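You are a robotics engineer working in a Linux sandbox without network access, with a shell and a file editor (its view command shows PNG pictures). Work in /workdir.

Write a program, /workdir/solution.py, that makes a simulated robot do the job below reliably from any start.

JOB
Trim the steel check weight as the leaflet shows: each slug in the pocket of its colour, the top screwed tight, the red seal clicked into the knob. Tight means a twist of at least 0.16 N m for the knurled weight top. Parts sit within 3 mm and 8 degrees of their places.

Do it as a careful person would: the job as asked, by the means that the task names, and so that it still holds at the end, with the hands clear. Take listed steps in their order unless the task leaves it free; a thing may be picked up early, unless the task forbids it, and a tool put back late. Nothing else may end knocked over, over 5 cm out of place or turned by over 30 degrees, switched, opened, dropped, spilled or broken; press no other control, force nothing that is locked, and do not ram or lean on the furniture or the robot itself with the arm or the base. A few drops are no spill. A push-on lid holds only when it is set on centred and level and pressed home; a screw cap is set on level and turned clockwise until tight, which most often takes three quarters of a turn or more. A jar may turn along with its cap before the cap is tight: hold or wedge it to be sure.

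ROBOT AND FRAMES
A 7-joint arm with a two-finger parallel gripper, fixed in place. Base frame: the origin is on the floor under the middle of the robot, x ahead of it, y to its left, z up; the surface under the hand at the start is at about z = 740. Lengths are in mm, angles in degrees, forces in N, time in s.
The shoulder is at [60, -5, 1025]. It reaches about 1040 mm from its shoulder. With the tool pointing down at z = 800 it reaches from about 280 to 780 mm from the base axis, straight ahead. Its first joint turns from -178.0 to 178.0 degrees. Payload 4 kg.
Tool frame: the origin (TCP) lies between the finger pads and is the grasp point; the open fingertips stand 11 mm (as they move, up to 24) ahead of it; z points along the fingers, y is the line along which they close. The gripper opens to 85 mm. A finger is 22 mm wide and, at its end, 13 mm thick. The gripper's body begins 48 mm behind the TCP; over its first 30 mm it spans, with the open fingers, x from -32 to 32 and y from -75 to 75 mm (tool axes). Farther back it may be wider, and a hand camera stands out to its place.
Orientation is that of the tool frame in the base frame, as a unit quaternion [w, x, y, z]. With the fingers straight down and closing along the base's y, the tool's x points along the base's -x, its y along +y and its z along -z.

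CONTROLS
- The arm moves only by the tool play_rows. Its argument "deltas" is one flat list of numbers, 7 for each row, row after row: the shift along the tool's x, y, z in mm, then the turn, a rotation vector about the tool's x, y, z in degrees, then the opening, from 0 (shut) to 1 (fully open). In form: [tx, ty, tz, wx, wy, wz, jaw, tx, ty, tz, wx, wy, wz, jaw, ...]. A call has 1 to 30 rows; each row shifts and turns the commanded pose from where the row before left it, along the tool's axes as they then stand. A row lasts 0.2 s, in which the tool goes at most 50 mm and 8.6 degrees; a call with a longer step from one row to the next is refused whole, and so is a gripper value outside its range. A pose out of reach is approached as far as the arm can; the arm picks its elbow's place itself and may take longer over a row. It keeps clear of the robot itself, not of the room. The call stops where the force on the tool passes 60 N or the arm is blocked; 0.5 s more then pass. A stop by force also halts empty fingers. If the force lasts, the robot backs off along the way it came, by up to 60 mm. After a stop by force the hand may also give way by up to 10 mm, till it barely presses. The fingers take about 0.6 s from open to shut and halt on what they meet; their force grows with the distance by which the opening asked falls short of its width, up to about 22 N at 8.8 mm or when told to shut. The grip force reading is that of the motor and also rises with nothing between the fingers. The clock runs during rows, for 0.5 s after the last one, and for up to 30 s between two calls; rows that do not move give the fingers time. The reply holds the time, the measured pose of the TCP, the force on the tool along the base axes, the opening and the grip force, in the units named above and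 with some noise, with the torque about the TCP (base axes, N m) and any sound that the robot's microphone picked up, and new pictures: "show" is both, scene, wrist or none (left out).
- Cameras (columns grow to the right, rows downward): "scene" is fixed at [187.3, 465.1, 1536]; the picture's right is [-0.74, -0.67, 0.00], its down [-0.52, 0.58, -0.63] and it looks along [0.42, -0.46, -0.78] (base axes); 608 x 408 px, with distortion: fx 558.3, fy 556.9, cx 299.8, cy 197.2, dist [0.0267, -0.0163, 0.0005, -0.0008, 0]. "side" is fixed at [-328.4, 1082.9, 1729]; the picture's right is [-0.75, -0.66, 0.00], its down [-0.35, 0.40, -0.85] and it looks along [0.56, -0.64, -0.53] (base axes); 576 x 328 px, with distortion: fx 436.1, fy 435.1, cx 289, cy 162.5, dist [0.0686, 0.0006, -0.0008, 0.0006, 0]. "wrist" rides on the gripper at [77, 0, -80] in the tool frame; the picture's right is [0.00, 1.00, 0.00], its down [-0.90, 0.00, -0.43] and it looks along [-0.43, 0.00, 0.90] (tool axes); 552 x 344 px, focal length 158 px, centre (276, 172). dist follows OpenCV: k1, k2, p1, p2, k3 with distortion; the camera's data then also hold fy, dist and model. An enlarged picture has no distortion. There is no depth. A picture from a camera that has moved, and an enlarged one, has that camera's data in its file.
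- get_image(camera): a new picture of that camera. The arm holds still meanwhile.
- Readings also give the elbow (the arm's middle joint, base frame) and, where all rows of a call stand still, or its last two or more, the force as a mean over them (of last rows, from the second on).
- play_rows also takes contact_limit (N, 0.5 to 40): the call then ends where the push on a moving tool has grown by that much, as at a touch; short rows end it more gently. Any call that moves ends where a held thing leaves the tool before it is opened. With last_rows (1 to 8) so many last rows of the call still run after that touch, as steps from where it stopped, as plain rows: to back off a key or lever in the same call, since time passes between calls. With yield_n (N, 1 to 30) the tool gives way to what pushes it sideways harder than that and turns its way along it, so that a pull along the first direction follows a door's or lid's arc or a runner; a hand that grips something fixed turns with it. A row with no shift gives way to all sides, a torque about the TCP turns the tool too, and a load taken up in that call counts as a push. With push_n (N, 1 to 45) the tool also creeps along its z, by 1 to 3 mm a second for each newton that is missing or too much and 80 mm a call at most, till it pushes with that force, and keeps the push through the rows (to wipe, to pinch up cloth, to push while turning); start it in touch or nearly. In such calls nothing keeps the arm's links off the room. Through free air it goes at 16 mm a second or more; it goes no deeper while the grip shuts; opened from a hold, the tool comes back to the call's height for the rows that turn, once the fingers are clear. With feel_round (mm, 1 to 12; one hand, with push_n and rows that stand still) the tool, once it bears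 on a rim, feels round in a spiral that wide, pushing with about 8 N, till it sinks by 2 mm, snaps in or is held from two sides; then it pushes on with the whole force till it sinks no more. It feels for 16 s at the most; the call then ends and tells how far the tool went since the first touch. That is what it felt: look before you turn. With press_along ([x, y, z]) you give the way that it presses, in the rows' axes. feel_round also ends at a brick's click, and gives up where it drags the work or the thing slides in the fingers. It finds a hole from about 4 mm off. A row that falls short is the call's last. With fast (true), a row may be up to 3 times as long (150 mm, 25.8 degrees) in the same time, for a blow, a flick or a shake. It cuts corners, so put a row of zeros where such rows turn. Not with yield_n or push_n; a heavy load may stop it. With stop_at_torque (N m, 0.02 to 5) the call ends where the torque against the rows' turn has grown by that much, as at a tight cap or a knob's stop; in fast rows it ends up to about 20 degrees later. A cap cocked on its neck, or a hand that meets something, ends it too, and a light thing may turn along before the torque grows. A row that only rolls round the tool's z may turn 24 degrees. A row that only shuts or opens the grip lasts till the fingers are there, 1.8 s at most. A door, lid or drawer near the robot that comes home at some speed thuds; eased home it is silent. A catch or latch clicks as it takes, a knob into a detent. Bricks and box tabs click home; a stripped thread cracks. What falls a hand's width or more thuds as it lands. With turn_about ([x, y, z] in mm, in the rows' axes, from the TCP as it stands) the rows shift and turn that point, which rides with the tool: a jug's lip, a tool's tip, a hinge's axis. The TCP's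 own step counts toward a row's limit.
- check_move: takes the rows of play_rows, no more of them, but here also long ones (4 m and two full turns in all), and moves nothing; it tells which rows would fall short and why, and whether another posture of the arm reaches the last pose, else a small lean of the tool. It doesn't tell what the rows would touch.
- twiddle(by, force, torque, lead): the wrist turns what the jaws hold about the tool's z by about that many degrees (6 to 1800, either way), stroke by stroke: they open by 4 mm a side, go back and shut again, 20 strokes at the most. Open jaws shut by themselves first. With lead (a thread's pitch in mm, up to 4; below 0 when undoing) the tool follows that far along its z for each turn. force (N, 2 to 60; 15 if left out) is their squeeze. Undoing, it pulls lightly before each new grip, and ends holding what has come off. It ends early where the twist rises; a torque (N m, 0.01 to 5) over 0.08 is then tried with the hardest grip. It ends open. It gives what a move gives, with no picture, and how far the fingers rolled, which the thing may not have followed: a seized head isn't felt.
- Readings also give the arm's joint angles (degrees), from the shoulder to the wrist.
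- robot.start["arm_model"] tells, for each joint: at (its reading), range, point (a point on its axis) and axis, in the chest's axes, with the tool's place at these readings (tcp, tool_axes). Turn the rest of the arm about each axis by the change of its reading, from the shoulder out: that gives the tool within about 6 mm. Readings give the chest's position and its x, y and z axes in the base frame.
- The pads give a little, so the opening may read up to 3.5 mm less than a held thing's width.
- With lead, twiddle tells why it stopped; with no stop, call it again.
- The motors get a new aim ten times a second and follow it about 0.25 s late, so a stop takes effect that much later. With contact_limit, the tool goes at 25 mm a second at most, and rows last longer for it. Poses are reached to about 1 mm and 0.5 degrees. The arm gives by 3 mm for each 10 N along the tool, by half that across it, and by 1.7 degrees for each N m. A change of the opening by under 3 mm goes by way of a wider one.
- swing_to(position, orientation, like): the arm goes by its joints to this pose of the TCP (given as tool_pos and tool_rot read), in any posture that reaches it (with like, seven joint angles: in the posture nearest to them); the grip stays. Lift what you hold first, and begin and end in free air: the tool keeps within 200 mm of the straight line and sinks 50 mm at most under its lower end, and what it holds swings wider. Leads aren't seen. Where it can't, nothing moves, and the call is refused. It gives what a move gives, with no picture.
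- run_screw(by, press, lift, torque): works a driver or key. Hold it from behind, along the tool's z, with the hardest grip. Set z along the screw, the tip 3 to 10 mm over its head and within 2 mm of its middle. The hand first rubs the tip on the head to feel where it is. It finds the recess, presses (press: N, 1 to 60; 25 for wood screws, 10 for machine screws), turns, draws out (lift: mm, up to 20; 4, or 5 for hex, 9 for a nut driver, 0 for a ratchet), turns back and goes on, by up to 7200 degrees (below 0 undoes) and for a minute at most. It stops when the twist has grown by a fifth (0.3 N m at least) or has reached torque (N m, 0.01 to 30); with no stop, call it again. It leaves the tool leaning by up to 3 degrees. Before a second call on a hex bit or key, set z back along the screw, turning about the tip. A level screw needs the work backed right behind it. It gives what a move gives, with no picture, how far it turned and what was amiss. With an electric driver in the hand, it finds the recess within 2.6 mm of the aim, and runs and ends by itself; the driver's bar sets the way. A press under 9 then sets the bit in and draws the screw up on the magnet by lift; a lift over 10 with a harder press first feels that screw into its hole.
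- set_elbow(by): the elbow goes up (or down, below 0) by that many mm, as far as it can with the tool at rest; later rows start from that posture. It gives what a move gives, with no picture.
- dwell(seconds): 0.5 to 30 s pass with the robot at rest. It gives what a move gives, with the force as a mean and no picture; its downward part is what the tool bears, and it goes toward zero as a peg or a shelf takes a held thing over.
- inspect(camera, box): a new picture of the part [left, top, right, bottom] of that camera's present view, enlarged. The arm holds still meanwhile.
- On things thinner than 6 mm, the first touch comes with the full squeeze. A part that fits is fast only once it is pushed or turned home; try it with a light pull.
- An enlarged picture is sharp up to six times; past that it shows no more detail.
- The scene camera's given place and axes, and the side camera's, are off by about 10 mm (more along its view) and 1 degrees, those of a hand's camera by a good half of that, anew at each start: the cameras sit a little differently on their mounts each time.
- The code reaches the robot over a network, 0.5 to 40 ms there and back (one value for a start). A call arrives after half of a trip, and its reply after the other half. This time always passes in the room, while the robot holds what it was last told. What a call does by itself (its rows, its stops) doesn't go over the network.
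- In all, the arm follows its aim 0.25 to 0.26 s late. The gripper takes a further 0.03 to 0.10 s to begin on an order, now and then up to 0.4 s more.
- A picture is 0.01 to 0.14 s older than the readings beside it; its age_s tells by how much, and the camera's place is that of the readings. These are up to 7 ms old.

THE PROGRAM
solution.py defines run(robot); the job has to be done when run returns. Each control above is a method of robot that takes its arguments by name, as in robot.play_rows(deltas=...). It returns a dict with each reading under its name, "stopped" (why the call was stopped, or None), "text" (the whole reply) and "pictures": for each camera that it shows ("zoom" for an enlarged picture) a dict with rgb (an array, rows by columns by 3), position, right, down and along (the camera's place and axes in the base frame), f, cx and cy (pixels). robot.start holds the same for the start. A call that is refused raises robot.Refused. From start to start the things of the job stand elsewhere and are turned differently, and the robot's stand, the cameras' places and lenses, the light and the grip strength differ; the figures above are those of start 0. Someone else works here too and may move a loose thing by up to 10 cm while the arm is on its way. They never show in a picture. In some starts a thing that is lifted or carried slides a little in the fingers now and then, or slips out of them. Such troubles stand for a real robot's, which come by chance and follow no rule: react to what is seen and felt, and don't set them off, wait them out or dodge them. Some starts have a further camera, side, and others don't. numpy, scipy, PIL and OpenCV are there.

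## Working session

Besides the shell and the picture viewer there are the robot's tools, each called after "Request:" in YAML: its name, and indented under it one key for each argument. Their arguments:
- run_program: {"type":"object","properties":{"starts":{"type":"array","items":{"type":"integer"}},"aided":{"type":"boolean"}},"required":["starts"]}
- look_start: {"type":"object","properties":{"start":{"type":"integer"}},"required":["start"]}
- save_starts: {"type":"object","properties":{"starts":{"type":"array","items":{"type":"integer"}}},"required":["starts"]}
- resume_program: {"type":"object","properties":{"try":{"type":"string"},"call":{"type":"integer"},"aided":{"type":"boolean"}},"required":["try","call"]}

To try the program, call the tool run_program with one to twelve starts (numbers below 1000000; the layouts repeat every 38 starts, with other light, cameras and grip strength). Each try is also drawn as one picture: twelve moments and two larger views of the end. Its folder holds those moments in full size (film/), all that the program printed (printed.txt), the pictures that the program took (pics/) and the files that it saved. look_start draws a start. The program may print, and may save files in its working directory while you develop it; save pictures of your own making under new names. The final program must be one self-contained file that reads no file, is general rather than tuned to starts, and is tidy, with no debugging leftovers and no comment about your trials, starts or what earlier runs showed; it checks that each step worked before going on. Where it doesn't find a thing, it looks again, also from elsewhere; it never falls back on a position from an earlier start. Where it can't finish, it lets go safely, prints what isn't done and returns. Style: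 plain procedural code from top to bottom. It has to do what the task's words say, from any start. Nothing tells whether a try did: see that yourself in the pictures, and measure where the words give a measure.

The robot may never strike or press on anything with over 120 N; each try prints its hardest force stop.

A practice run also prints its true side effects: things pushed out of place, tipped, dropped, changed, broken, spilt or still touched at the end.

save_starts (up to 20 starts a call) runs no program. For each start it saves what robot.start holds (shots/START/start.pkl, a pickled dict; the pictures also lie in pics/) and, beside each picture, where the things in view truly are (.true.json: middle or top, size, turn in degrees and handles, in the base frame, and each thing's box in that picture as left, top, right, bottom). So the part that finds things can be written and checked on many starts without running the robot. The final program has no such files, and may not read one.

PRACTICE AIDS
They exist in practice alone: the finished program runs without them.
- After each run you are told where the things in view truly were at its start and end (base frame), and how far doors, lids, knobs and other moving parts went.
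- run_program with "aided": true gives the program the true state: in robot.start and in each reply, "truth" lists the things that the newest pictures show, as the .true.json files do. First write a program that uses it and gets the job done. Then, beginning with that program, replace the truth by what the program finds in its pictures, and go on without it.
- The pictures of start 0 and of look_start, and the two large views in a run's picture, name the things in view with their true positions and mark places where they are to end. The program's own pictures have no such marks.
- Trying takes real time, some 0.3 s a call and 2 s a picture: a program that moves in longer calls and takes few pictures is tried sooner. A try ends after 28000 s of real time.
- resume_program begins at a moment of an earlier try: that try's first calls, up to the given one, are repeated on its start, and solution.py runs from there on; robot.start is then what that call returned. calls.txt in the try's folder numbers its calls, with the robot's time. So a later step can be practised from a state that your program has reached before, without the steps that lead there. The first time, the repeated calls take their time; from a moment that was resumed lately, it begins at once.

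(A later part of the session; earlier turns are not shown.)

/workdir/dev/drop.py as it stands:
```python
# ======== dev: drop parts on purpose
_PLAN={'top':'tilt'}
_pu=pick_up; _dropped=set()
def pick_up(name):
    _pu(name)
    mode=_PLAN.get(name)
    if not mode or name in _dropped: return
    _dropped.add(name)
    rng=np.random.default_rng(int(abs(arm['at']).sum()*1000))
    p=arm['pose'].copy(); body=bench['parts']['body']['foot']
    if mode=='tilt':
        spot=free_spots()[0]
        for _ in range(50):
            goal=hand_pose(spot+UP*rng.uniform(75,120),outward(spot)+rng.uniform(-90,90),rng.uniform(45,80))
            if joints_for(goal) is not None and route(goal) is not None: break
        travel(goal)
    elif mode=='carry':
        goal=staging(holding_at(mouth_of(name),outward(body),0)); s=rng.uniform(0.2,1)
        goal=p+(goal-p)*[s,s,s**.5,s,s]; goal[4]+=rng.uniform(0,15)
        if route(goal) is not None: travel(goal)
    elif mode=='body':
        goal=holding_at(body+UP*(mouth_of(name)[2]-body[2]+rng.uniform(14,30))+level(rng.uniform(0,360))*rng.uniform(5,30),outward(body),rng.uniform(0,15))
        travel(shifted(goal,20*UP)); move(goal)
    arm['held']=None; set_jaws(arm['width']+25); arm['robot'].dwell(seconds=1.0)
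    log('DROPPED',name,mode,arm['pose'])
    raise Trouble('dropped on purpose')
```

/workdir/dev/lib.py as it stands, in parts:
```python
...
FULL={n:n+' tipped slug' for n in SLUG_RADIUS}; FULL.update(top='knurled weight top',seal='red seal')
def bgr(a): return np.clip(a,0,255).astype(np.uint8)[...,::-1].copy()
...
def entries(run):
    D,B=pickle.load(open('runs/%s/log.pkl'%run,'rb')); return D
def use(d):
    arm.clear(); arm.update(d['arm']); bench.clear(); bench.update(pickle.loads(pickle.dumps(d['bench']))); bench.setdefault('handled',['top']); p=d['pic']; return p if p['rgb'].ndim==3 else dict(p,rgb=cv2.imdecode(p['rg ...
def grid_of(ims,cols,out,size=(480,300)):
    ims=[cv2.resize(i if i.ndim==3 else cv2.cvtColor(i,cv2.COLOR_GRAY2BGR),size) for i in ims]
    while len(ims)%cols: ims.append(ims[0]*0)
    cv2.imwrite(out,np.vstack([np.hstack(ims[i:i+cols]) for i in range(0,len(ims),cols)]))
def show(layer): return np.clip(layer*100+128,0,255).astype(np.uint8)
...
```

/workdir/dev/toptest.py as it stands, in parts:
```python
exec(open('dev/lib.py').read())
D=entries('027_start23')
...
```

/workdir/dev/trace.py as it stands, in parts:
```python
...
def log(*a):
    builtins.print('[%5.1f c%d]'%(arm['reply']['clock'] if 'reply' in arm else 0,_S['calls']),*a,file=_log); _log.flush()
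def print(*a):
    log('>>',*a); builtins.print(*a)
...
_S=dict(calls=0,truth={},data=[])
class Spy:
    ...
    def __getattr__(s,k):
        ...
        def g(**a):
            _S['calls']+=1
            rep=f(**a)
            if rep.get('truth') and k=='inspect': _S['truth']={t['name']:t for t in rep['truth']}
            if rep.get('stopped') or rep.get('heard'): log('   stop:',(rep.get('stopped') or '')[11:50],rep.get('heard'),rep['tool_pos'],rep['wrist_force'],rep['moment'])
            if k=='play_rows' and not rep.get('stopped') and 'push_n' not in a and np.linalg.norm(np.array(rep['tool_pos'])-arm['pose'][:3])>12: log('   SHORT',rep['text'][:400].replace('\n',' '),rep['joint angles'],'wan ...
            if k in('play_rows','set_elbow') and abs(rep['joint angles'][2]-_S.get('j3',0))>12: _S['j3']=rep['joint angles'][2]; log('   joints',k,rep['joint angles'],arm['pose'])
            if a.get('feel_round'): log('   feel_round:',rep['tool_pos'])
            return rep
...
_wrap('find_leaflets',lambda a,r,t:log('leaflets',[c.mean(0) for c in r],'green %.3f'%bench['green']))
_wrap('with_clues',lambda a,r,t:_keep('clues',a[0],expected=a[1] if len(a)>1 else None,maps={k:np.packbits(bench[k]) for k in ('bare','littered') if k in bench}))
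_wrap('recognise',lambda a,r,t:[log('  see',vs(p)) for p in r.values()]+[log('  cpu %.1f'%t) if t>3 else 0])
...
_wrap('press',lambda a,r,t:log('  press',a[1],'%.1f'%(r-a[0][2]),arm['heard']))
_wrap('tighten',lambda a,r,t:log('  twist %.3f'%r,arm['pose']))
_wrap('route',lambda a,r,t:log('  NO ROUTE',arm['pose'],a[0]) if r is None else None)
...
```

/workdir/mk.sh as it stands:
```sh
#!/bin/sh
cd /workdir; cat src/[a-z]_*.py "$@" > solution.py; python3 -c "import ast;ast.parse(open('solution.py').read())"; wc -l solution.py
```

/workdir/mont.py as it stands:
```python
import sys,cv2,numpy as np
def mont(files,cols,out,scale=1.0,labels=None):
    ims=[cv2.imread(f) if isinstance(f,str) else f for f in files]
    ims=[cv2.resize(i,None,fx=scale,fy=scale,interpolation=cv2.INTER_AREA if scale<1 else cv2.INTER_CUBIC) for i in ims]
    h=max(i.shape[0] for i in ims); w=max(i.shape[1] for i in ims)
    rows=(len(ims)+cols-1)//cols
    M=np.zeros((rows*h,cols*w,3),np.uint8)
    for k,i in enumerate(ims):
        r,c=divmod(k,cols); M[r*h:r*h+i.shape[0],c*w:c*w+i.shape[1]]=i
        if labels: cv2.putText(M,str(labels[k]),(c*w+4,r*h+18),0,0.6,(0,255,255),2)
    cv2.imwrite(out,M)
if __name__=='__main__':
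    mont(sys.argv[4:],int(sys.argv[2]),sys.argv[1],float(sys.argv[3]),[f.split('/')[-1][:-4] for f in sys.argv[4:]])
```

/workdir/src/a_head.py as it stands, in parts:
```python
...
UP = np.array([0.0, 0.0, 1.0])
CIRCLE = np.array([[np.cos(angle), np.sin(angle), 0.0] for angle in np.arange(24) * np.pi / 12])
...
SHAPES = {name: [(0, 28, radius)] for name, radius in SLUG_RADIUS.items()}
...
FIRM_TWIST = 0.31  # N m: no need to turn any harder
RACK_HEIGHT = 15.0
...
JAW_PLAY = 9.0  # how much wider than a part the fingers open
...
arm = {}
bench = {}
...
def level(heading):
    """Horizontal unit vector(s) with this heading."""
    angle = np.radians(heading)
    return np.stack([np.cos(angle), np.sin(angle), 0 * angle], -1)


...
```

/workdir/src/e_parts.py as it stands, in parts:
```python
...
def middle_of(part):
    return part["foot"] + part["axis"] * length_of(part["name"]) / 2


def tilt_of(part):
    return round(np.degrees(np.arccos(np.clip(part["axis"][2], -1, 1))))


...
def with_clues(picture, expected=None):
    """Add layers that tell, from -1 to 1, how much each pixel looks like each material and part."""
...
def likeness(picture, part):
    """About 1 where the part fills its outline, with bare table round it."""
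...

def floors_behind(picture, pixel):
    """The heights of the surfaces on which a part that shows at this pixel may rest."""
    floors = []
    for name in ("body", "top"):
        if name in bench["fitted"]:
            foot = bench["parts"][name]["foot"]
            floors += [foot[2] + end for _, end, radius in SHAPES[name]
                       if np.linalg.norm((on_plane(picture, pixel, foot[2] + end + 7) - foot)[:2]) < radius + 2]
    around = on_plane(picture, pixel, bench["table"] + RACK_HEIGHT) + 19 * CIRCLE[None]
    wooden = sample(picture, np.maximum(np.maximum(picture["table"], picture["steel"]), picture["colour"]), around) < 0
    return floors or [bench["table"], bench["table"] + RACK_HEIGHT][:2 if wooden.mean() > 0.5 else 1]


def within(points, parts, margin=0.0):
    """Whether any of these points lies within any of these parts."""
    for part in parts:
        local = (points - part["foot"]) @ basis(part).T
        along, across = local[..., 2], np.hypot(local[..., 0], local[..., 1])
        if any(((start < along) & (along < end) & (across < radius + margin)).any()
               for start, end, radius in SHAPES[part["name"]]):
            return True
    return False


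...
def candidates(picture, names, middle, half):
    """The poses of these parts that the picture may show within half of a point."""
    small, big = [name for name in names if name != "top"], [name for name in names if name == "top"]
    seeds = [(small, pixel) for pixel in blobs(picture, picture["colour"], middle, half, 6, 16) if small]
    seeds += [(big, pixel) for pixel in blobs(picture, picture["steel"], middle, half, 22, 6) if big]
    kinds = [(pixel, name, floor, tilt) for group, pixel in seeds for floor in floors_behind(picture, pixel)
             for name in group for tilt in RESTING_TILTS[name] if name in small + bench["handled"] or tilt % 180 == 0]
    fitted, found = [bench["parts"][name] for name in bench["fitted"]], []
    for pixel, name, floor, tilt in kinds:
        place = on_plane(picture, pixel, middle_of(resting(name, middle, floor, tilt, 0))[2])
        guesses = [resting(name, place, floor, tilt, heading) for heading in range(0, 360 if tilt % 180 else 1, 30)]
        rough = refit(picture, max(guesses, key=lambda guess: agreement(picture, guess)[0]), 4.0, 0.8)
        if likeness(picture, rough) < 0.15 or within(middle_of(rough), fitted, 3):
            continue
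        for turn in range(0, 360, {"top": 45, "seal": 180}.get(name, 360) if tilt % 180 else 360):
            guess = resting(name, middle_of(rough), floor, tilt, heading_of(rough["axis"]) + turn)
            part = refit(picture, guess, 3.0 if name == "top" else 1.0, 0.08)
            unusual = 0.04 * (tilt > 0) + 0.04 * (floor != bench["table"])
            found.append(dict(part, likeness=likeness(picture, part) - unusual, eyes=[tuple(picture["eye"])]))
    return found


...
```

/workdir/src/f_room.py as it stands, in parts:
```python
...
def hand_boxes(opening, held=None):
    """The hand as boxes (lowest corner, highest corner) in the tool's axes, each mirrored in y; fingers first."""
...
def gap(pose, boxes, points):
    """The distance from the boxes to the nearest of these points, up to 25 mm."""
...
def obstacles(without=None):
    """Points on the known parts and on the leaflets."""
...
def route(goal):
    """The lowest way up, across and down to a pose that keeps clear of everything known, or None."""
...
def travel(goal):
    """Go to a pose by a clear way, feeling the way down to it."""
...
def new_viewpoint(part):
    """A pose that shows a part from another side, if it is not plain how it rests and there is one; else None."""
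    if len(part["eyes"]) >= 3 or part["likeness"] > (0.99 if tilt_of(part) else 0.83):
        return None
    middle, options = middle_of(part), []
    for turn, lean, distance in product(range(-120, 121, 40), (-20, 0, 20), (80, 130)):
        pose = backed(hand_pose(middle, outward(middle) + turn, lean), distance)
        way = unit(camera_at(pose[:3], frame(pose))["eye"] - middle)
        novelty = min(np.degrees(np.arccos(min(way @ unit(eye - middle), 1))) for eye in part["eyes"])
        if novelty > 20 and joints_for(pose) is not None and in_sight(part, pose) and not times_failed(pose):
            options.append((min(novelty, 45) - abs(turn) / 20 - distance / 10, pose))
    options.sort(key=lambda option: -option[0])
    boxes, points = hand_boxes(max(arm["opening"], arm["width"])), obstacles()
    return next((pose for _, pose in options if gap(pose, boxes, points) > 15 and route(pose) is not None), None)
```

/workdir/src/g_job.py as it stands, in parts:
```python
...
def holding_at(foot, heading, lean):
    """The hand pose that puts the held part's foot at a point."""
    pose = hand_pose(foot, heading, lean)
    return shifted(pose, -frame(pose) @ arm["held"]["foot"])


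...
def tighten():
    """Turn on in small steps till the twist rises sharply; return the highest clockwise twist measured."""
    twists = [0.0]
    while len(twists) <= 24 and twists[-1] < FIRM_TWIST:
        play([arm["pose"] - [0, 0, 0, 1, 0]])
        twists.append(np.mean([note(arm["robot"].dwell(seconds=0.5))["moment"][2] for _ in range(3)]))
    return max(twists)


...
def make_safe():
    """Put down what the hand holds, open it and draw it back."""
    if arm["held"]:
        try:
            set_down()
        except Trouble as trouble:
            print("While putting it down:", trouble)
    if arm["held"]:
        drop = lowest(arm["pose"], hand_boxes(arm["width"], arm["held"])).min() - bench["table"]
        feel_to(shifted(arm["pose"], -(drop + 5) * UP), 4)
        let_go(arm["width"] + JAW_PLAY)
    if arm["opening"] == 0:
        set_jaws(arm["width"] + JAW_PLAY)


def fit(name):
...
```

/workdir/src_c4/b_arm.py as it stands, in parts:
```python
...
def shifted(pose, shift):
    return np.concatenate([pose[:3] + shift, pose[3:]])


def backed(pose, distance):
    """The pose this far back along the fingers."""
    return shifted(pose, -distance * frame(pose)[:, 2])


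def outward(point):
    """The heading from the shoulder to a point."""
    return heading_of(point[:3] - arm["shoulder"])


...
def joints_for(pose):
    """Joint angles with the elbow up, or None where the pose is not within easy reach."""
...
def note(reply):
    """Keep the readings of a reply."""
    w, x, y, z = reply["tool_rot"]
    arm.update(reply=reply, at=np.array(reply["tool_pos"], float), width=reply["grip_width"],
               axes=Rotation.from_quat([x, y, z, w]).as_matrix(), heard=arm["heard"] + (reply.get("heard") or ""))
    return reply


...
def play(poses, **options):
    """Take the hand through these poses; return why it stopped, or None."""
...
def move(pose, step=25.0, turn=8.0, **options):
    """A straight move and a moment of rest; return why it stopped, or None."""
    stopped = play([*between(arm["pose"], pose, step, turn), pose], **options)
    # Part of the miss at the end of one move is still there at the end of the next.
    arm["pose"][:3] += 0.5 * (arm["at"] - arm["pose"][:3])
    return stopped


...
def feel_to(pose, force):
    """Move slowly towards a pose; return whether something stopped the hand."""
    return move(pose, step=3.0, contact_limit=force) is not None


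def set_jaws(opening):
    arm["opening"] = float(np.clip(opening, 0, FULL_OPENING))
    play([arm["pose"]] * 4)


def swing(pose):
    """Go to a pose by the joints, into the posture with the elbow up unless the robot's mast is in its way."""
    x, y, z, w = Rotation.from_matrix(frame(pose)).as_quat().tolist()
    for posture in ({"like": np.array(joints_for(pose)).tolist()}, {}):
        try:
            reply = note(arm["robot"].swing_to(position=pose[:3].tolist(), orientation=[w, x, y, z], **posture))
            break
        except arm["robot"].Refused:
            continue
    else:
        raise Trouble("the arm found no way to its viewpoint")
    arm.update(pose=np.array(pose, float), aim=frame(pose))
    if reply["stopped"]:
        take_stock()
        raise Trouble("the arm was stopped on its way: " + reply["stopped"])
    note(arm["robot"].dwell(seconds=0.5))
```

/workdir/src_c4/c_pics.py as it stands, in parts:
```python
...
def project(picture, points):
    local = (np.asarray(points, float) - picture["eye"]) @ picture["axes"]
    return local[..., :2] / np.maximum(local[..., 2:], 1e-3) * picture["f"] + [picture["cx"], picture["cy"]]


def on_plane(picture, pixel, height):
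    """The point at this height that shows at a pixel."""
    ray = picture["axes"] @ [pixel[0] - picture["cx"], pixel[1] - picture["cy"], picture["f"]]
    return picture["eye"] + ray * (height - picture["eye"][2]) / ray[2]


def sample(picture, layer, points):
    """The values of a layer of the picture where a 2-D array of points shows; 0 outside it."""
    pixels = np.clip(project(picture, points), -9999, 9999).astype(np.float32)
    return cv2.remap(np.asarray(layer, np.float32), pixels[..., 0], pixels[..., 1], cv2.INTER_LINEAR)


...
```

```bash
cd /workdir && cat > t.py <<'E'
from dev.ed import *
cut('e','def floors_behind(','def within(','''def floors_behind(picture, pixel):
    """The heights of the surfaces on which a part that shows at this pixel may rest."""
    floors = []
    for name in ("body", "top"):
        base = bench["parts"].get(name)
        if base and tilt_of(base) == 0:
            faces = [(base["foot"] + end * UP, radius) for _, end, radius in SHAPES[name] if radius > 15]
            floors += [face[2] for face, radius in faces
                       if np.linalg.norm((on_plane(picture, pixel, face[2] + 7) - face)[:2]) < radius + 2]
        if floors and name == ("top" if "top" in bench["fitted"] else "body"):
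            return floors
    around = on_plane(picture, pixel, bench["table"] + RACK_HEIGHT) + 16 * CIRCLE[None]
    raised = np.mean(sample(picture, np.maximum(picture["table"], picture["colour"]), around) < 0) > 0.4
    return floors + [bench["table"] + height for height in (0, RACK_HEIGHT / 2, RACK_HEIGHT)[:3 if raised else 1]]


''')
sub('e','''    kinds = [(pixel, name, floor, tilt) for group, pixel in seeds for floor in floors_behind(picture, pixel)
''','''    kinds = [(pixel, name, floor, tilt) for group, pixel in seeds
             for floor in (floors_behind(picture, pixel) if group is small else [bench["table"]])
''')
sub('f','''    if len(part["eyes"]) >= 3 or part["likeness"] > (0.99 if tilt_of(part) else 0.83):
''','''    usual = tilt_of(part) == 0 and part["floor"] == bench["table"]
    if len(part["eyes"]) >= 3 or part["likeness"] > (0.83 if usual else 0.99):
''')
sub('g','''    while len(twists) <= 24 and twists[-1] < FIRM_TWIST:
        play([arm["pose"] - [0, 0, 0, 1, 0]])
''','''    while len(twists) <= 32 and twists[-1] < FIRM_TWIST:
        play([arm["pose"] - [0, 0, 0, 1.0 if twists[-1] < 0.1 else 0.5, 0]])
''')
sub('g','''    if arm["opening"] == 0:
        set_jaws(arm["width"] + JAW_PLAY)
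''','''    if arm["opening"] == 0:
        set_jaws(arm["width"] + JAW_PLAY)
    raise_elbow()
''')
sub('b','''def swing(pose):''','''def raise_elbow():
    """Bring the elbow back up if it has wandered sideways, where the arm reaches less."""
    if abs(arm["reply"]["joint angles"][2]) > 20:
        try:
            note(arm["robot"].set_elbow(by=200))
        except arm["robot"].Refused as refusal:
            print("The elbow stays where it is:", refusal)


def swing(pose):''')
sub('dev/trace.py',"if k in('play_rows','set_elbow') and abs(rep['joint angles'][2]-_S.get('j3',0))>12: _S['j3']=rep['joint angles'][2]; log(","if k=='set_elbow': log(")
sub('dev/trace.py',"_S['truth']={t['name']:t for t in rep['truth']}","_S['truth']={t['name']:t for t in rep['truth']}; _S.setdefault('all',{}).update(_S['truth'])")
sub('dev/trace.py',"            if a.get('feel_round')","            if k=='dwell': _S.setdefault('tw',[]).append(rep['moment'][2])\n            if a.get('feel_round')")
sub('dev/trace.py',"log('  twist %.3f'%r,arm['pose'])","log('  twist %.3f'%r,np.round(np.reshape(_S['tw'][-(len(_S['tw'])//3*3):],(-1,3)).mean(1)*100).astype(int).tolist()[-22:])")
sub('dev/drop.py',"    arm['held']=None; set_jaws","""    elif mode.startswith('onto'):
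        what,reach,h={'rack':('slug holder',(20,100),15),'pan':('round pan',(45,45),3),'cross':('pan carrier',(35,35),8),'knob':('knurled weight top',(6,6),56),'shoulder':('knurled weight top',(28,28),30)}[mode[5:]]
        t=_S['all'].get(what)
        if t is None: log('no',what); return
        a=t['yaw']+(90 if t['size'][1]>t['size'][0] else 0)
        for _ in range(100):
            c=np.array([*t['centre'][:2],bench['table']+h])+level(a)*rng.uniform(-1,1)*reach[1]*(0.9 if mode!='onto shoulder' else 0)+level(a+90)*rng.uniform(-1,1)*reach[0]*(0.7 if mode!='onto shoulder' else 0)
            if mode=='onto shoulder': c+=level(rng.uniform(0,360))*27
            goal=holding_at(c+UP*rng.uniform(8,16),outward(c)+rng.uniform(-90,90),rng.uniform(10,40))
            if joints_for(goal) is not None and route(shifted(goal,25*UP)) is not None and gap(goal,hand_boxes(arm['width']+25),obstacles())>3: break
        else: log('no way onto',what); return
        travel(shifted(goal,25*UP)); feel_to(goal,4)
    arm['held']=None; set_jaws""")
sub('dev/drop.py',"log('DROPPED',name,mode,arm['pose'])","log('DROPPED',name,mode,arm['pose']); move(backed(arm['pose'],40))")
sub('dev/drop.py',"_PLAN={'top':'tilt'}","_PLAN={'red':'onto rack','green':'onto knob','blue':'onto cross','yellow':'onto rack','seal':'onto pan'}")
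E
python3 t.py; grep -n "floors_behind" -A3 src/e_parts.py | tail -8; ./mk.sh dev/trace.py dev/drop.py
```

```text
190-    """The heights of the surfaces on which a part that shows at this pixel may rest."""
191-    floors = []
192-    for name in ("body", "top"):
--
233:             for floor in (floors_behind(picture, pixel) if group is small else [bench["table"]])
234-             for name in group for tilt in RESTING_TILTS[name] if name in small + bench["handled"] or tilt % 180 == 0]
235-    fitted, found = [bench["parts"][name] for name in bench["fitted"]], []
236-    for pixel, name, floor, tilt in kinds:
1604 solution.py
```

Request:
run_program:
  starts: [21,33,24,5]
  aided: true

```text
start 21: the program ran to its end; ended at 1785 s after 1155 calls; force stops 0; side effects: none; picture: runs/029_start21/film.png
truly, at the start (base frame, mm): red tipped slug middle [545.0, 351.0, 754.0], turned -107.0 degrees; blue tipped slug middle [631.0, 291.0, 754.0], turned -7.0 degrees; green tipped slug middle [720.0, 185.0, 754.0], turned -71.0 degrees; yellow tipped slug middle [627.0, 180.0, 754.0], turned 152.0 degrees; knurled weight top middle [638.0, -122.0, 768.0], turned 99.0 degrees; red seal middle [664.0, 39.0, 748.0], turned 11.0 degrees; slug holder middle [595.0, 240.0, 747.0], turned -90.0 degrees; check weight body middle [585.0, 90.0, 788.0], turned -90.0 degrees; pan carrier middle [525.0, 455.0, 748.0], turned -85.0 degrees; round pan middle [690.0, 445.0, 753.0], turned 0.0 degrees
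truly, at the end (base frame, mm): red tipped slug middle [598.0, 102.0, 834.0], turned -11.0 degrees; blue tipped slug middle [598.0, 77.0, 834.0], turned -88.0 degrees; green tipped slug middle [572.0, 77.0, 834.0], turned 172.0 degrees; yellow tipped slug middle [573.0, 103.0, 834.0], turned -177.0 degrees; knurled weight top middle [585.0, 90.0, 852.0], turned 124.0 degrees; red seal middle [585.0, 90.0, 883.0], turned -8.0 degrees; check weight body middle [585.0, 90.0, 788.0], turned -90.0 degrees; slug holder middle [595.0, 240.0, 747.0], turned -90.0 degrees; check weight leaflet middle [865.0, 79.0, 873.0], turned -90.0 degrees
Trying the red slug again: dropped on purpose
Trying the green slug again: dropped on purpose
Trying the green slug again: the green slug did not show steadily at one place
Trying the green slug again: the green slug did not show steadily at one place
Trying the green slug again: the green slug did not show steadily at one place
Trying the green slug again: the green slug did not show steadily at one place
Trying the green slug again: the green slug did not show steadily at one place
Trying the green slug again: the green slug did not show steadily at one place
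Trying the green slug again: the green slug did not show steadily at one place
Trying the green slug again: the green slug did not show steadily at one place
Trying the green slug again: the green slug did not show steadily at one place
Trying the green slug again: the green slug did not show steadily at one place
Trying the blue slug again: dropped on purpose
Trying the blue slug again: the fingers shut to 0 mm at the blue slug
Trying the yellow slug again: dropped on purpose
The top was screwed on by 3.0 turns, to 0.41 N m.
Trying the seal again: dropped on purpose
Trying the seal again: no clear way for the hand was found
Done: the slugs are in their pockets, the top is tight and the seal has clicked in.

start 33: the program ran to its end; ended at 845 s after 656 calls; force stops 0; side effects: none; picture: runs/029_start33/film.png
truly, at the start (base frame, mm): red tipped slug middle [336.0, 389.0, 754.0], turned -126.0 degrees; blue tipped slug middle [283.0, 425.0, 754.0], turned 29.0 degrees; green tipped slug middle [341.0, 573.0, 754.0], turned 70.0 degrees; yellow tipped slug middle [410.0, 401.0, 754.0], turned -79.0 degrees; knurled weight top middle [531.0, 427.0, 768.0], turned -83.0 degrees; red seal middle [279.0, 558.0, 748.0], turned 25.0 degrees; check weight body middle [360.0, 485.0, 788.0], turned 0.0 degrees; slug holder middle [210.0, 495.0, 747.0], turned 0.0 degrees; check weight leaflet middle [342.0, 775.0, 873.0], turned 0.0 degrees
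truly, at the end (base frame, mm): red tipped slug middle [347.0, 498.0, 834.0], turned -99.0 degrees; blue tipped slug middle [373.0, 497.0, 834.0], turned -41.0 degrees; green tipped slug middle [372.0, 472.0, 834.0], turned 85.0 degrees; yellow tipped slug middle [347.0, 472.0, 834.0], turned 79.0 degrees; knurled weight top middle [360.0, 485.0, 852.0], turned -69.0 degrees; red seal middle [360.0, 485.0, 882.0], turned 60.0 degrees; check weight body middle [360.0, 485.0, 788.0], turned 0.0 degrees; slug holder middle [210.0, 495.0, 747.0], turned 0.0 degrees; check weight leaflet middle [342.0, 775.0, 873.0], turned 0.0 degrees
Trying the red slug again: the fingers shut to 0 mm at the red slug
Trying the red slug again: dropped on purpose
Trying the green slug again: dropped on purpose
Trying the blue slug again: dropped on purpose
Trying the yellow slug again: dropped on purpose
The top was screwed on by 3.0 turns, to 0.39 N m.
Trying the seal again: dropped on purpose
Done: the slugs are in their pockets, the top is tight and the seal has clicked in.

start 24: the program ran to its end; ended at 661 s after 666 calls; force stops 0; side effects: none; picture: runs/029_start24/film.png
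truly, at the start (base frame, mm): red tipped slug middle [535.0, 225.0, 754.0], turned -9.0 degrees; blue tipped slug middle [397.0, 372.0, 754.0], turned 17.0 degrees; green tipped slug middle [438.0, 97.0, 754.0], turned 60.0 degrees; yellow tipped slug middle [488.0, 244.0, 754.0], turned -129.0 degrees; knurled weight top middle [497.0, 13.0, 768.0], turned -154.0 degrees; red seal middle [510.0, -61.0, 748.0], turned 105.0 degrees; pan carrier middle [475.0, 505.0, 748.0], turned -85.0 degrees; slug holder middle [545.0, 290.0, 747.0], turned -90.0 degrees; check weight body middle [535.0, 140.0, 788.0], turned -90.0 degrees
truly, at the end (base frame, mm): red tipped slug middle [548.0, 152.0, 834.0], turned -15.0 degrees; blue tipped slug middle [397.0, 372.0, 754.0], turned 17.0 degrees; green tipped slug middle [492.0, 13.0, 810.0], turned 94.0 degrees; yellow tipped slug middle [488.0, 244.0, 754.0], turned -129.0 degrees; knurled weight top middle [497.0, 13.0, 768.0], turned -154.0 degrees; red seal middle [510.0, -61.0, 748.0], turned 105.0 degrees; check weight body middle [535.0, 140.0, 788.0], turned -90.0 degrees; power bank middle [725.0, -200.0, 748.0], turned -78.0 degrees; check weight leaflet middle [777.0, 81.0, 873.0], turned -89.0 degrees
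Trying the red slug again: dropped on purpose
Trying the green slug again: dropped on purpose
Trying the green slug again: the fingers have no room or reach for the green slug
Trying the green slug again: the fingers have no room or reach for the green slug
Trying the green slug again: the fingers have no room or reach for the green slug
Trying the green slug again: the fingers have no room or reach for the green slug
Trying the green slug again: the fingers have no room or reach for the green slug
Trying the green slug again: the fingers have no room or reach for the green slug
Trying the green slug again: the fingers have no room or reach for the green slug
Trying the green slug again: the fingers have no room or reach for the green slug
Trying the green slug again: the fingers have no room or reach for the green slug
Trying the green slug again: the fingers have no room or reach for the green slug
Trying the green slug again: the fingers have no room or reach for the green slug
Trying the green slug again: the fingers have no room or reach for the green slug
Trying the green slug again: the fingers have no room or reach for the green slug
Trying the green slug again: the fingers have no room or reach for the green slug
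Trying the green slug again: the fingers have no room or reach for the green slug
Trying the green slug again: the fingers have no room or reach for the green slug
Trying the green slug again: the fingers have no room or reach for the green slug
Trying the green slug again: the fingers have no room or reach for the green slug
Trying the green slug again: the fingers have no room or reach for the green slug
Stopped: the green slug could not be fitted
Not done: green slug, blue slug, yellow slug, top, seal

start 5: the program ran to its end; ended at 845 s after 666 calls; force stops 0; side effects: none; picture: runs/029_start5/film.png
truly, at the start (base frame, mm): red tipped slug middle [433.0, 529.0, 754.0], turned 105.0 degrees; blue tipped slug middle [592.0, 393.0, 754.0], turned 61.0 degrees; green tipped slug middle [317.0, 384.0, 754.0], turned -144.0 degrees; yellow tipped slug middle [470.0, 569.0, 754.0], turned 50.0 degrees; knurled weight top middle [590.0, 473.0, 768.0], turned 174.0 degrees; red seal middle [320.0, 466.0, 748.0], turned -17.0 degrees; check weight body middle [410.0, 435.0, 788.0], turned 0.0 degrees
truly, at the end (base frame, mm): red tipped slug middle [397.0, 448.0, 834.0], turned 28.0 degrees; blue tipped slug middle [423.0, 447.0, 834.0], turned -102.0 degrees; green tipped slug middle [423.0, 422.0, 834.0], turned -142.0 degrees; yellow tipped slug middle [397.0, 423.0, 834.0], turned 62.0 degrees; knurled weight top middle [410.0, 435.0, 852.0], turned -178.0 degrees; red seal middle [410.0, 435.0, 883.0], turned -70.0 degrees; check weight body middle [410.0, 435.0, 788.0], turned -1.0 degrees; slug holder middle [260.0, 445.0, 747.0], turned 0.0 degrees; check weight leaflet middle [391.0, 703.0, 873.0], turned -1.0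 degrees
Trying the red slug again: dropped on purpose
Trying the green slug again: dropped on purpose
Trying the blue slug again: dropped on purpose
Trying the yellow slug again: dropped on purpose
The top was screwed on by 3.0 turns, to 0.29 N m.
Trying the seal again: dropped on purpose
Done: the slugs are in their pockets, the top is tight and the seal has clicked in.
```

```bash
cd /workdir; for s in 24 21; do grep -A26 "DROPPED green" runs/029_start$s/log.txt | grep -v "see \(top\|yellow\|seal\|blue\)" | cut -c1-150 | head -14; echo; done; grep -h "twist" runs/029*/log.txt; grep -A22 "DROPPED blue" runs/029_start21/log.txt | grep -v "see \(top\|yellow\|seal\)" | cut -c1-150
```

```text
[153.1 c137] DROPPED green onto knob [479.4  -2.  842.3  49.4  30.4]
[155.8 c138] >> Trying the green slug again: dropped on purpose
[159.2 c141]   proud green None
[185.2 c181]   see green mid [496.5 -44.4 768.9] ax [0.0, 0.0, 1.0] q 0.73 n1 err [  4.5 -57.4 -41.1] tilt 0

[132.7 c108] DROPPED green onto knob [ 638.6 -111.4  850.6  -93.1   16.7]
[135.3 c109] >> Trying the green slug again: dropped on purpose
[135.3 c110]    joints set_elbow [11.0, 46.8, 24.3, 70.3, -0.8, 64.7, -86.5] [639.7 -99.8 888.9 -93.1  16.7]
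[141.2 c113]   proud green None
[143.9 c121]   see green mid [ 648.6 -139.2  784.1] ax [0.0, 0.0, 1.0] q 0.87 n1 err [  9.6 -17.2 -25.9] tilt 0
[150.2 c124]   see green mid [ 620.8 -115.3  784.1] ax [0.0, 0.0, 1.0] q 0.72 n1 err [-18.2   6.7 -25.9] tilt 0
[154.4 c127]   see green mid [ 639.  -122.6  810.1] ax [0.0, 0.0, 1.0] q 0.82 n3 err [ 0.  -0.6  0.1] tilt 0
[159.2 c130]   see green mid [ 624.7 -119.1  784.1] ax [0.0, 0.0, 1.0] q 0.72 n1 err [-14.3   2.9 -25.9] tilt 0
[164.4 c133]   see green mid [ 639.1 -122.1  810.1] ax [0.0, 0.0, 1.0] q 0.37 n4 err [ 0.1 -0.1  0.1] tilt 0
[170.1 c136]   see green mid [ 624.6 -119.5  784.1] ax [0.0, 0.0, 1.0] q 0.74 n1 err [-14.4   2.5 -25.9] tilt 0
[175.3 c139]   see green mid [ 639.4 -121.9  810.1] ax [0.0, 0.0, 1.0] q 0.42 n4 err [0.4 0.1 0.1] tilt 0
[181.1 c142]   see green mid [ 624.5 -119.4  784.1] ax [0.0, 0.0, 1.0] q 0.73 n1 err [-14.5   2.6 -25.9] tilt 0
[186.3 c145]   see green mid [ 638.8 -122.1  810.1] ax [0.0, 0.0, 1.0] q 0.39 n4 err [-0.2 -0.1  0.1] tilt 0
[191.8 c148]   see green mid [ 624.4 -119.5  784.1] ax [0.0, 0.0, 1.0] q 0.72 n1 err [-14.6   2.5 -25.9] tilt 0

[1562.1 c1028]   twist 0.407 [22, 19, 21, 20, 20, 16, 24, 23, 22, 23, 20, 22, 24, 25, 23, 26, 22, 21, 23, 23, 20, 41]
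[665.6 c543]   twist 0.393 [19, 20, 27, 26, 24, 23, 22, 24, 23, 28, 22, 24, 29, 25, 23, 28, 27, 26, 27, 22, 23, 39]
[664.4 c561]   twist 0.287 [13, 10, 11, 13, 10, 18, 23, 22, 26, 22, 24, 27, 25, 29, 28, 28, 27, 27, 25, 29, 27, 26]
[1136.0 c719] DROPPED blue onto cross [510.2 443.3 796.3  -3.6  31.4]
[1138.6 c720] >> Trying the blue slug again: dropped on purpose
[1138.6 c721]    joints set_elbow [71.8, 47.5, 21.3, 88.5, 22.6, 33.1, -80.0] [489.5 444.5 830.5  -3.6  31.4]
[1144.4 c724]   proud blue None
[1147.4 c732]   see blue mid [503.4 426.4 746.6] ax [0.38, 0.93, 0.0] q 0.71 n1 err [ 1.4  1.4 -0.4] tilt 90
[1153.9 c735]   see blue mid [502.2 424.9 746.6] ax [-0.4, -0.92, 0.0] q 0.54 n2 err [ 0.2 -0.1 -0.4] tilt 90
[1159.2 c738]   see blue mid [502.9 424.4 746.6] ax [0.43, 0.9, 0.0] q 0.72 n3 err [ 0.9 -0.6 -0.4] tilt 90
[1169.4 c741]   see blue mid [502.3 424.7 746.6] ax [0.4, 0.92, 0.0] q 0.72 n3 err [ 0.3 -0.3 -0.4] tilt 90
[1175.4 c743]   see blue mid [502.4 424.8 746.6] ax [-0.4, -0.92, 0.0] q 0.71 n3 err [ 0.4 -0.2 -0.4] tilt 90
[1181.2 c746]    stop: row 7: the force on the tool changed by None [494.6, 412.4, 772.5] [0.0, -0.7, 0.4] [0.01, 0.0, 0.0]
[1183.2 c746]   feel True [-0.   0.3  6.4]
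[1188.0 c749] >> Trying the blue slug again: the fingers shut to 0 mm at the blue slug
[1188.0 c750]    joints set_elbow [38.1, 52.4, -11.1, 68.4, 10.2, 60.6, 1.6] [494.7 412.6 817.6  52.   -0.3]
[1193.5 c753]   proud blue None
[1196.4 c761]   see blue mid [506.7 425.9 746.6] ax [-0.61, -0.79, 0.0] q 0.65 n1 err [ 0.7  0.9 -0.4] tilt 90
[1202.4 c764]   see blue mid [505.5 424.4 746.6] ax [0.6, 0.8, 0.0] q 0.51 n2 err [-0.5 -0.6 -0.4] tilt 90
[1207.2 c767]   see blue mid [506.2 424.5 746.6] ax [0.63, 0.77, 0.0] q 0.73 n3 err [ 0.2 -0.5 -0.4] tilt 90
```

```bash
cd /workdir && cat > t.py <<'E'
from dev.ed import *
sub('e','''            floors += [face[2] for face, radius in faces
                       if np.linalg.norm((on_plane(picture, pixel, face[2] + 7) - face)[:2]) < radius + 2]
''','''            floors += [face[2] for face, radius in faces if radius + 2 > min(
                np.linalg.norm((on_plane(picture, pixel, face[2] + rise) - face)[:2]) for rise in (7, 16, 25))]
''')
sub('e','''    fitted, found = [bench["parts"][name] for name in bench["fitted"]], []
''','''    found = []
''')
sub('e','''        if likeness(picture, rough) < 0.15 or within(middle_of(rough), fitted, 3):
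''','''        solid = [part for other, part in bench["parts"].items() if other in bench["fitted"] or other == "top" != name]
        if likeness(picture, rough) < 0.15 or within(middle_of(rough), solid, 3):
''')
sub('g','len(twists) <= 32','len(twists) <= 48')
exec(open('dev/lib.py').read())
ims=[]
for run,lo,hi in (('029_start24',141,190),('029_start21',113,140)):
  for d in [d for d in entries(run) if lo<d['calls']<hi]:
    p=use(d); t=d['truth'].get(FULL['green'])
    if not t: continue
    c=np.array(t['centre'],float); pc=with_clues(p,d.get('expected'))
    cs=sorted(candidates(pc,['green','blue','yellow','seal'],c-[0,0,50],130),key=lambda q:-q['likeness'])
    cs=[q for q in cs if np.linalg.norm(middle_of(q)-c)<90]
    print(d['calls'],' | '.join('%s t%d f%d q%.2f e%.0f'%(q['name'],tilt_of(q),q['floor']-740,q['likeness'],np.linalg.norm(middle_of(q)-c)) for q in cs[:4]))
    px=project(p,c).astype(int)
    r=int(50*p['f']/np.linalg.norm(c-p['eye'])); r=min(r,p['rgb'].shape[0]//2,p['rgb'].shape[1]//3)
    x,y=np.clip(px,(r*3//2,r),(p['rgb'].shape[1]-r*3//2,p['rgb'].shape[0]-r))
    w=np.s_[y-r:y+r,x-r*3//2:x+r*3//2]
    ims+=[bgr(p['rgb'][w]),show(pc['colour'][w])]
grid_of(ims[:24],6,'v/a.png',(240,160))
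E
python3 t.py
```

```text
149 green t0 f55 q0.46 e1
157 green t0 f29 q0.61 e36 | green t0 f29 q0.61 e36 | green t0 f14 q0.58 e57 | green t0 f55 q0.56 e2
165 seal t0 f14 q0.70 e90 | seal t180 f14 q0.69 e89 | seal t0 f29 q0.63 e84 | seal t180 f29 q0.62 e83
173 green t0 f55 q0.49 e1
181 green t0 f29 q0.76 e45 | green t0 f29 q0.76 e45 | green t0 f14 q0.74 e70 | green t0 f7 q0.72 e84
184 yellow t90 f55 q0.34 e10 | green t90 f29 q0.26 e56 | yellow t0 f14 q0.22 e74 | green t0 f7 q0.20 e89
121 green t0 f0 q0.86 e69 | green t0 f0 q0.86 e69 | green t0 f30 q0.86 e32 | green t0 f56 q0.74 e1
124 green t0 f56 q0.71 e0 | green t0 f56 q0.71 e0 | green t0 f0 q0.30 e69 | green t0 f0 q0.30 e70
127 green t0 f56 q0.82 e1 | green t0 f56 q0.82 e1 | green t0 f30 q0.38 e49 | yellow t90 f56 q0.28 e11
130 green t0 f56 q0.60 e0
133 yellow t90 f56 q0.38 e10 | yellow t90 f56 q0.37 e10 | green t0 f56 q0.37 e0 | green t0 f56 q0.37 e0
136 green t0 f56 q0.61 e0
139 green t0 f15 q0.45 e78 | green t0 f56 q0.42 e0 | green t0 f56 q0.42 e0 | yellow t90 f56 q0.37 e11
```

View /workdir/v/a.png

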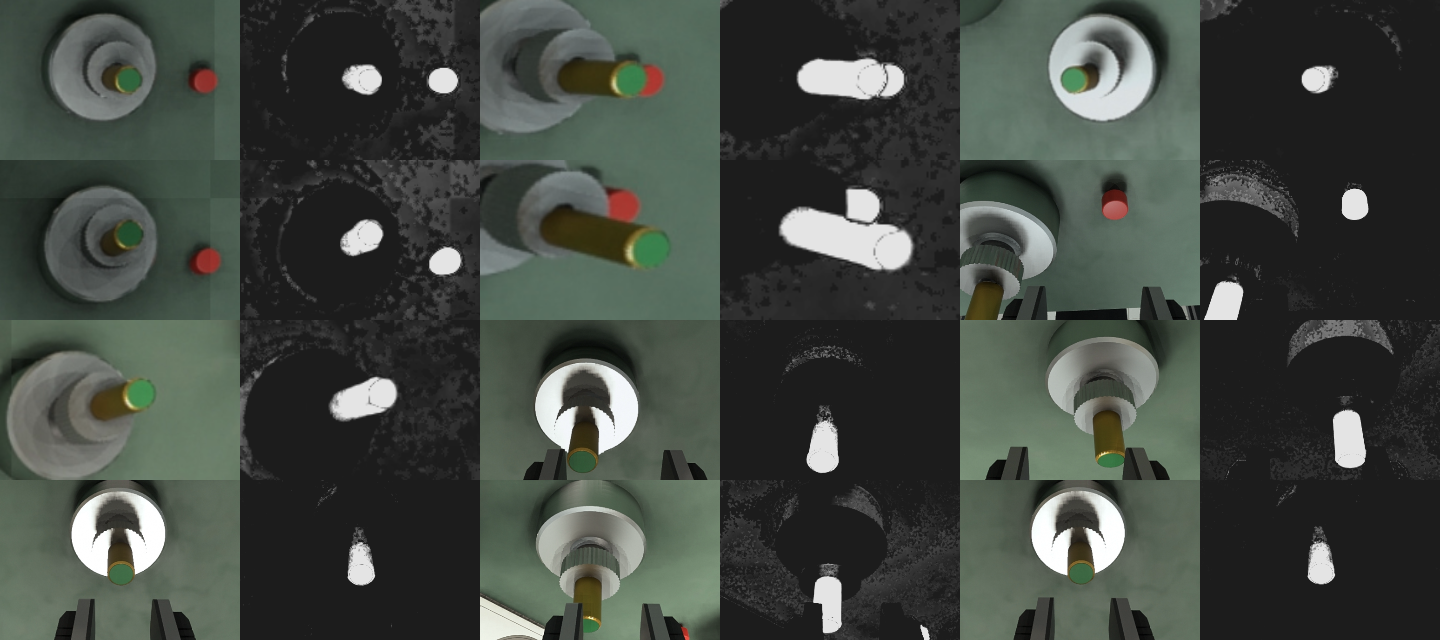

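```bash
cd /workdir && ls && wc -l src/*.py && cat mk.sh && ls -d */ && ls tries* 2>/dev/null | tail -20
```

```text
dev
mk.sh
mont.py
pics
runs
shots
solution.py
src
src_c3
src_c4
start0
summ.py
summ2.py
t.py
v
   81 src/a_head.py
  171 src/b_arm.py
   91 src/c_pics.py
  135 src/d_body.py
  279 src/e_parts.py
  247 src/f_room.py
  500 src/g_job.py
 1504 total
#!/bin/sh
cd /workdir; cat src/[a-z]_*.py "$@" > solution.py; python3 -c "import ast;ast.parse(open('solution.py').read())"; wc -l solution.py
dev/
pics/
runs/
shots/
src/
src_c3/
src_c4/
start0/
v/
```

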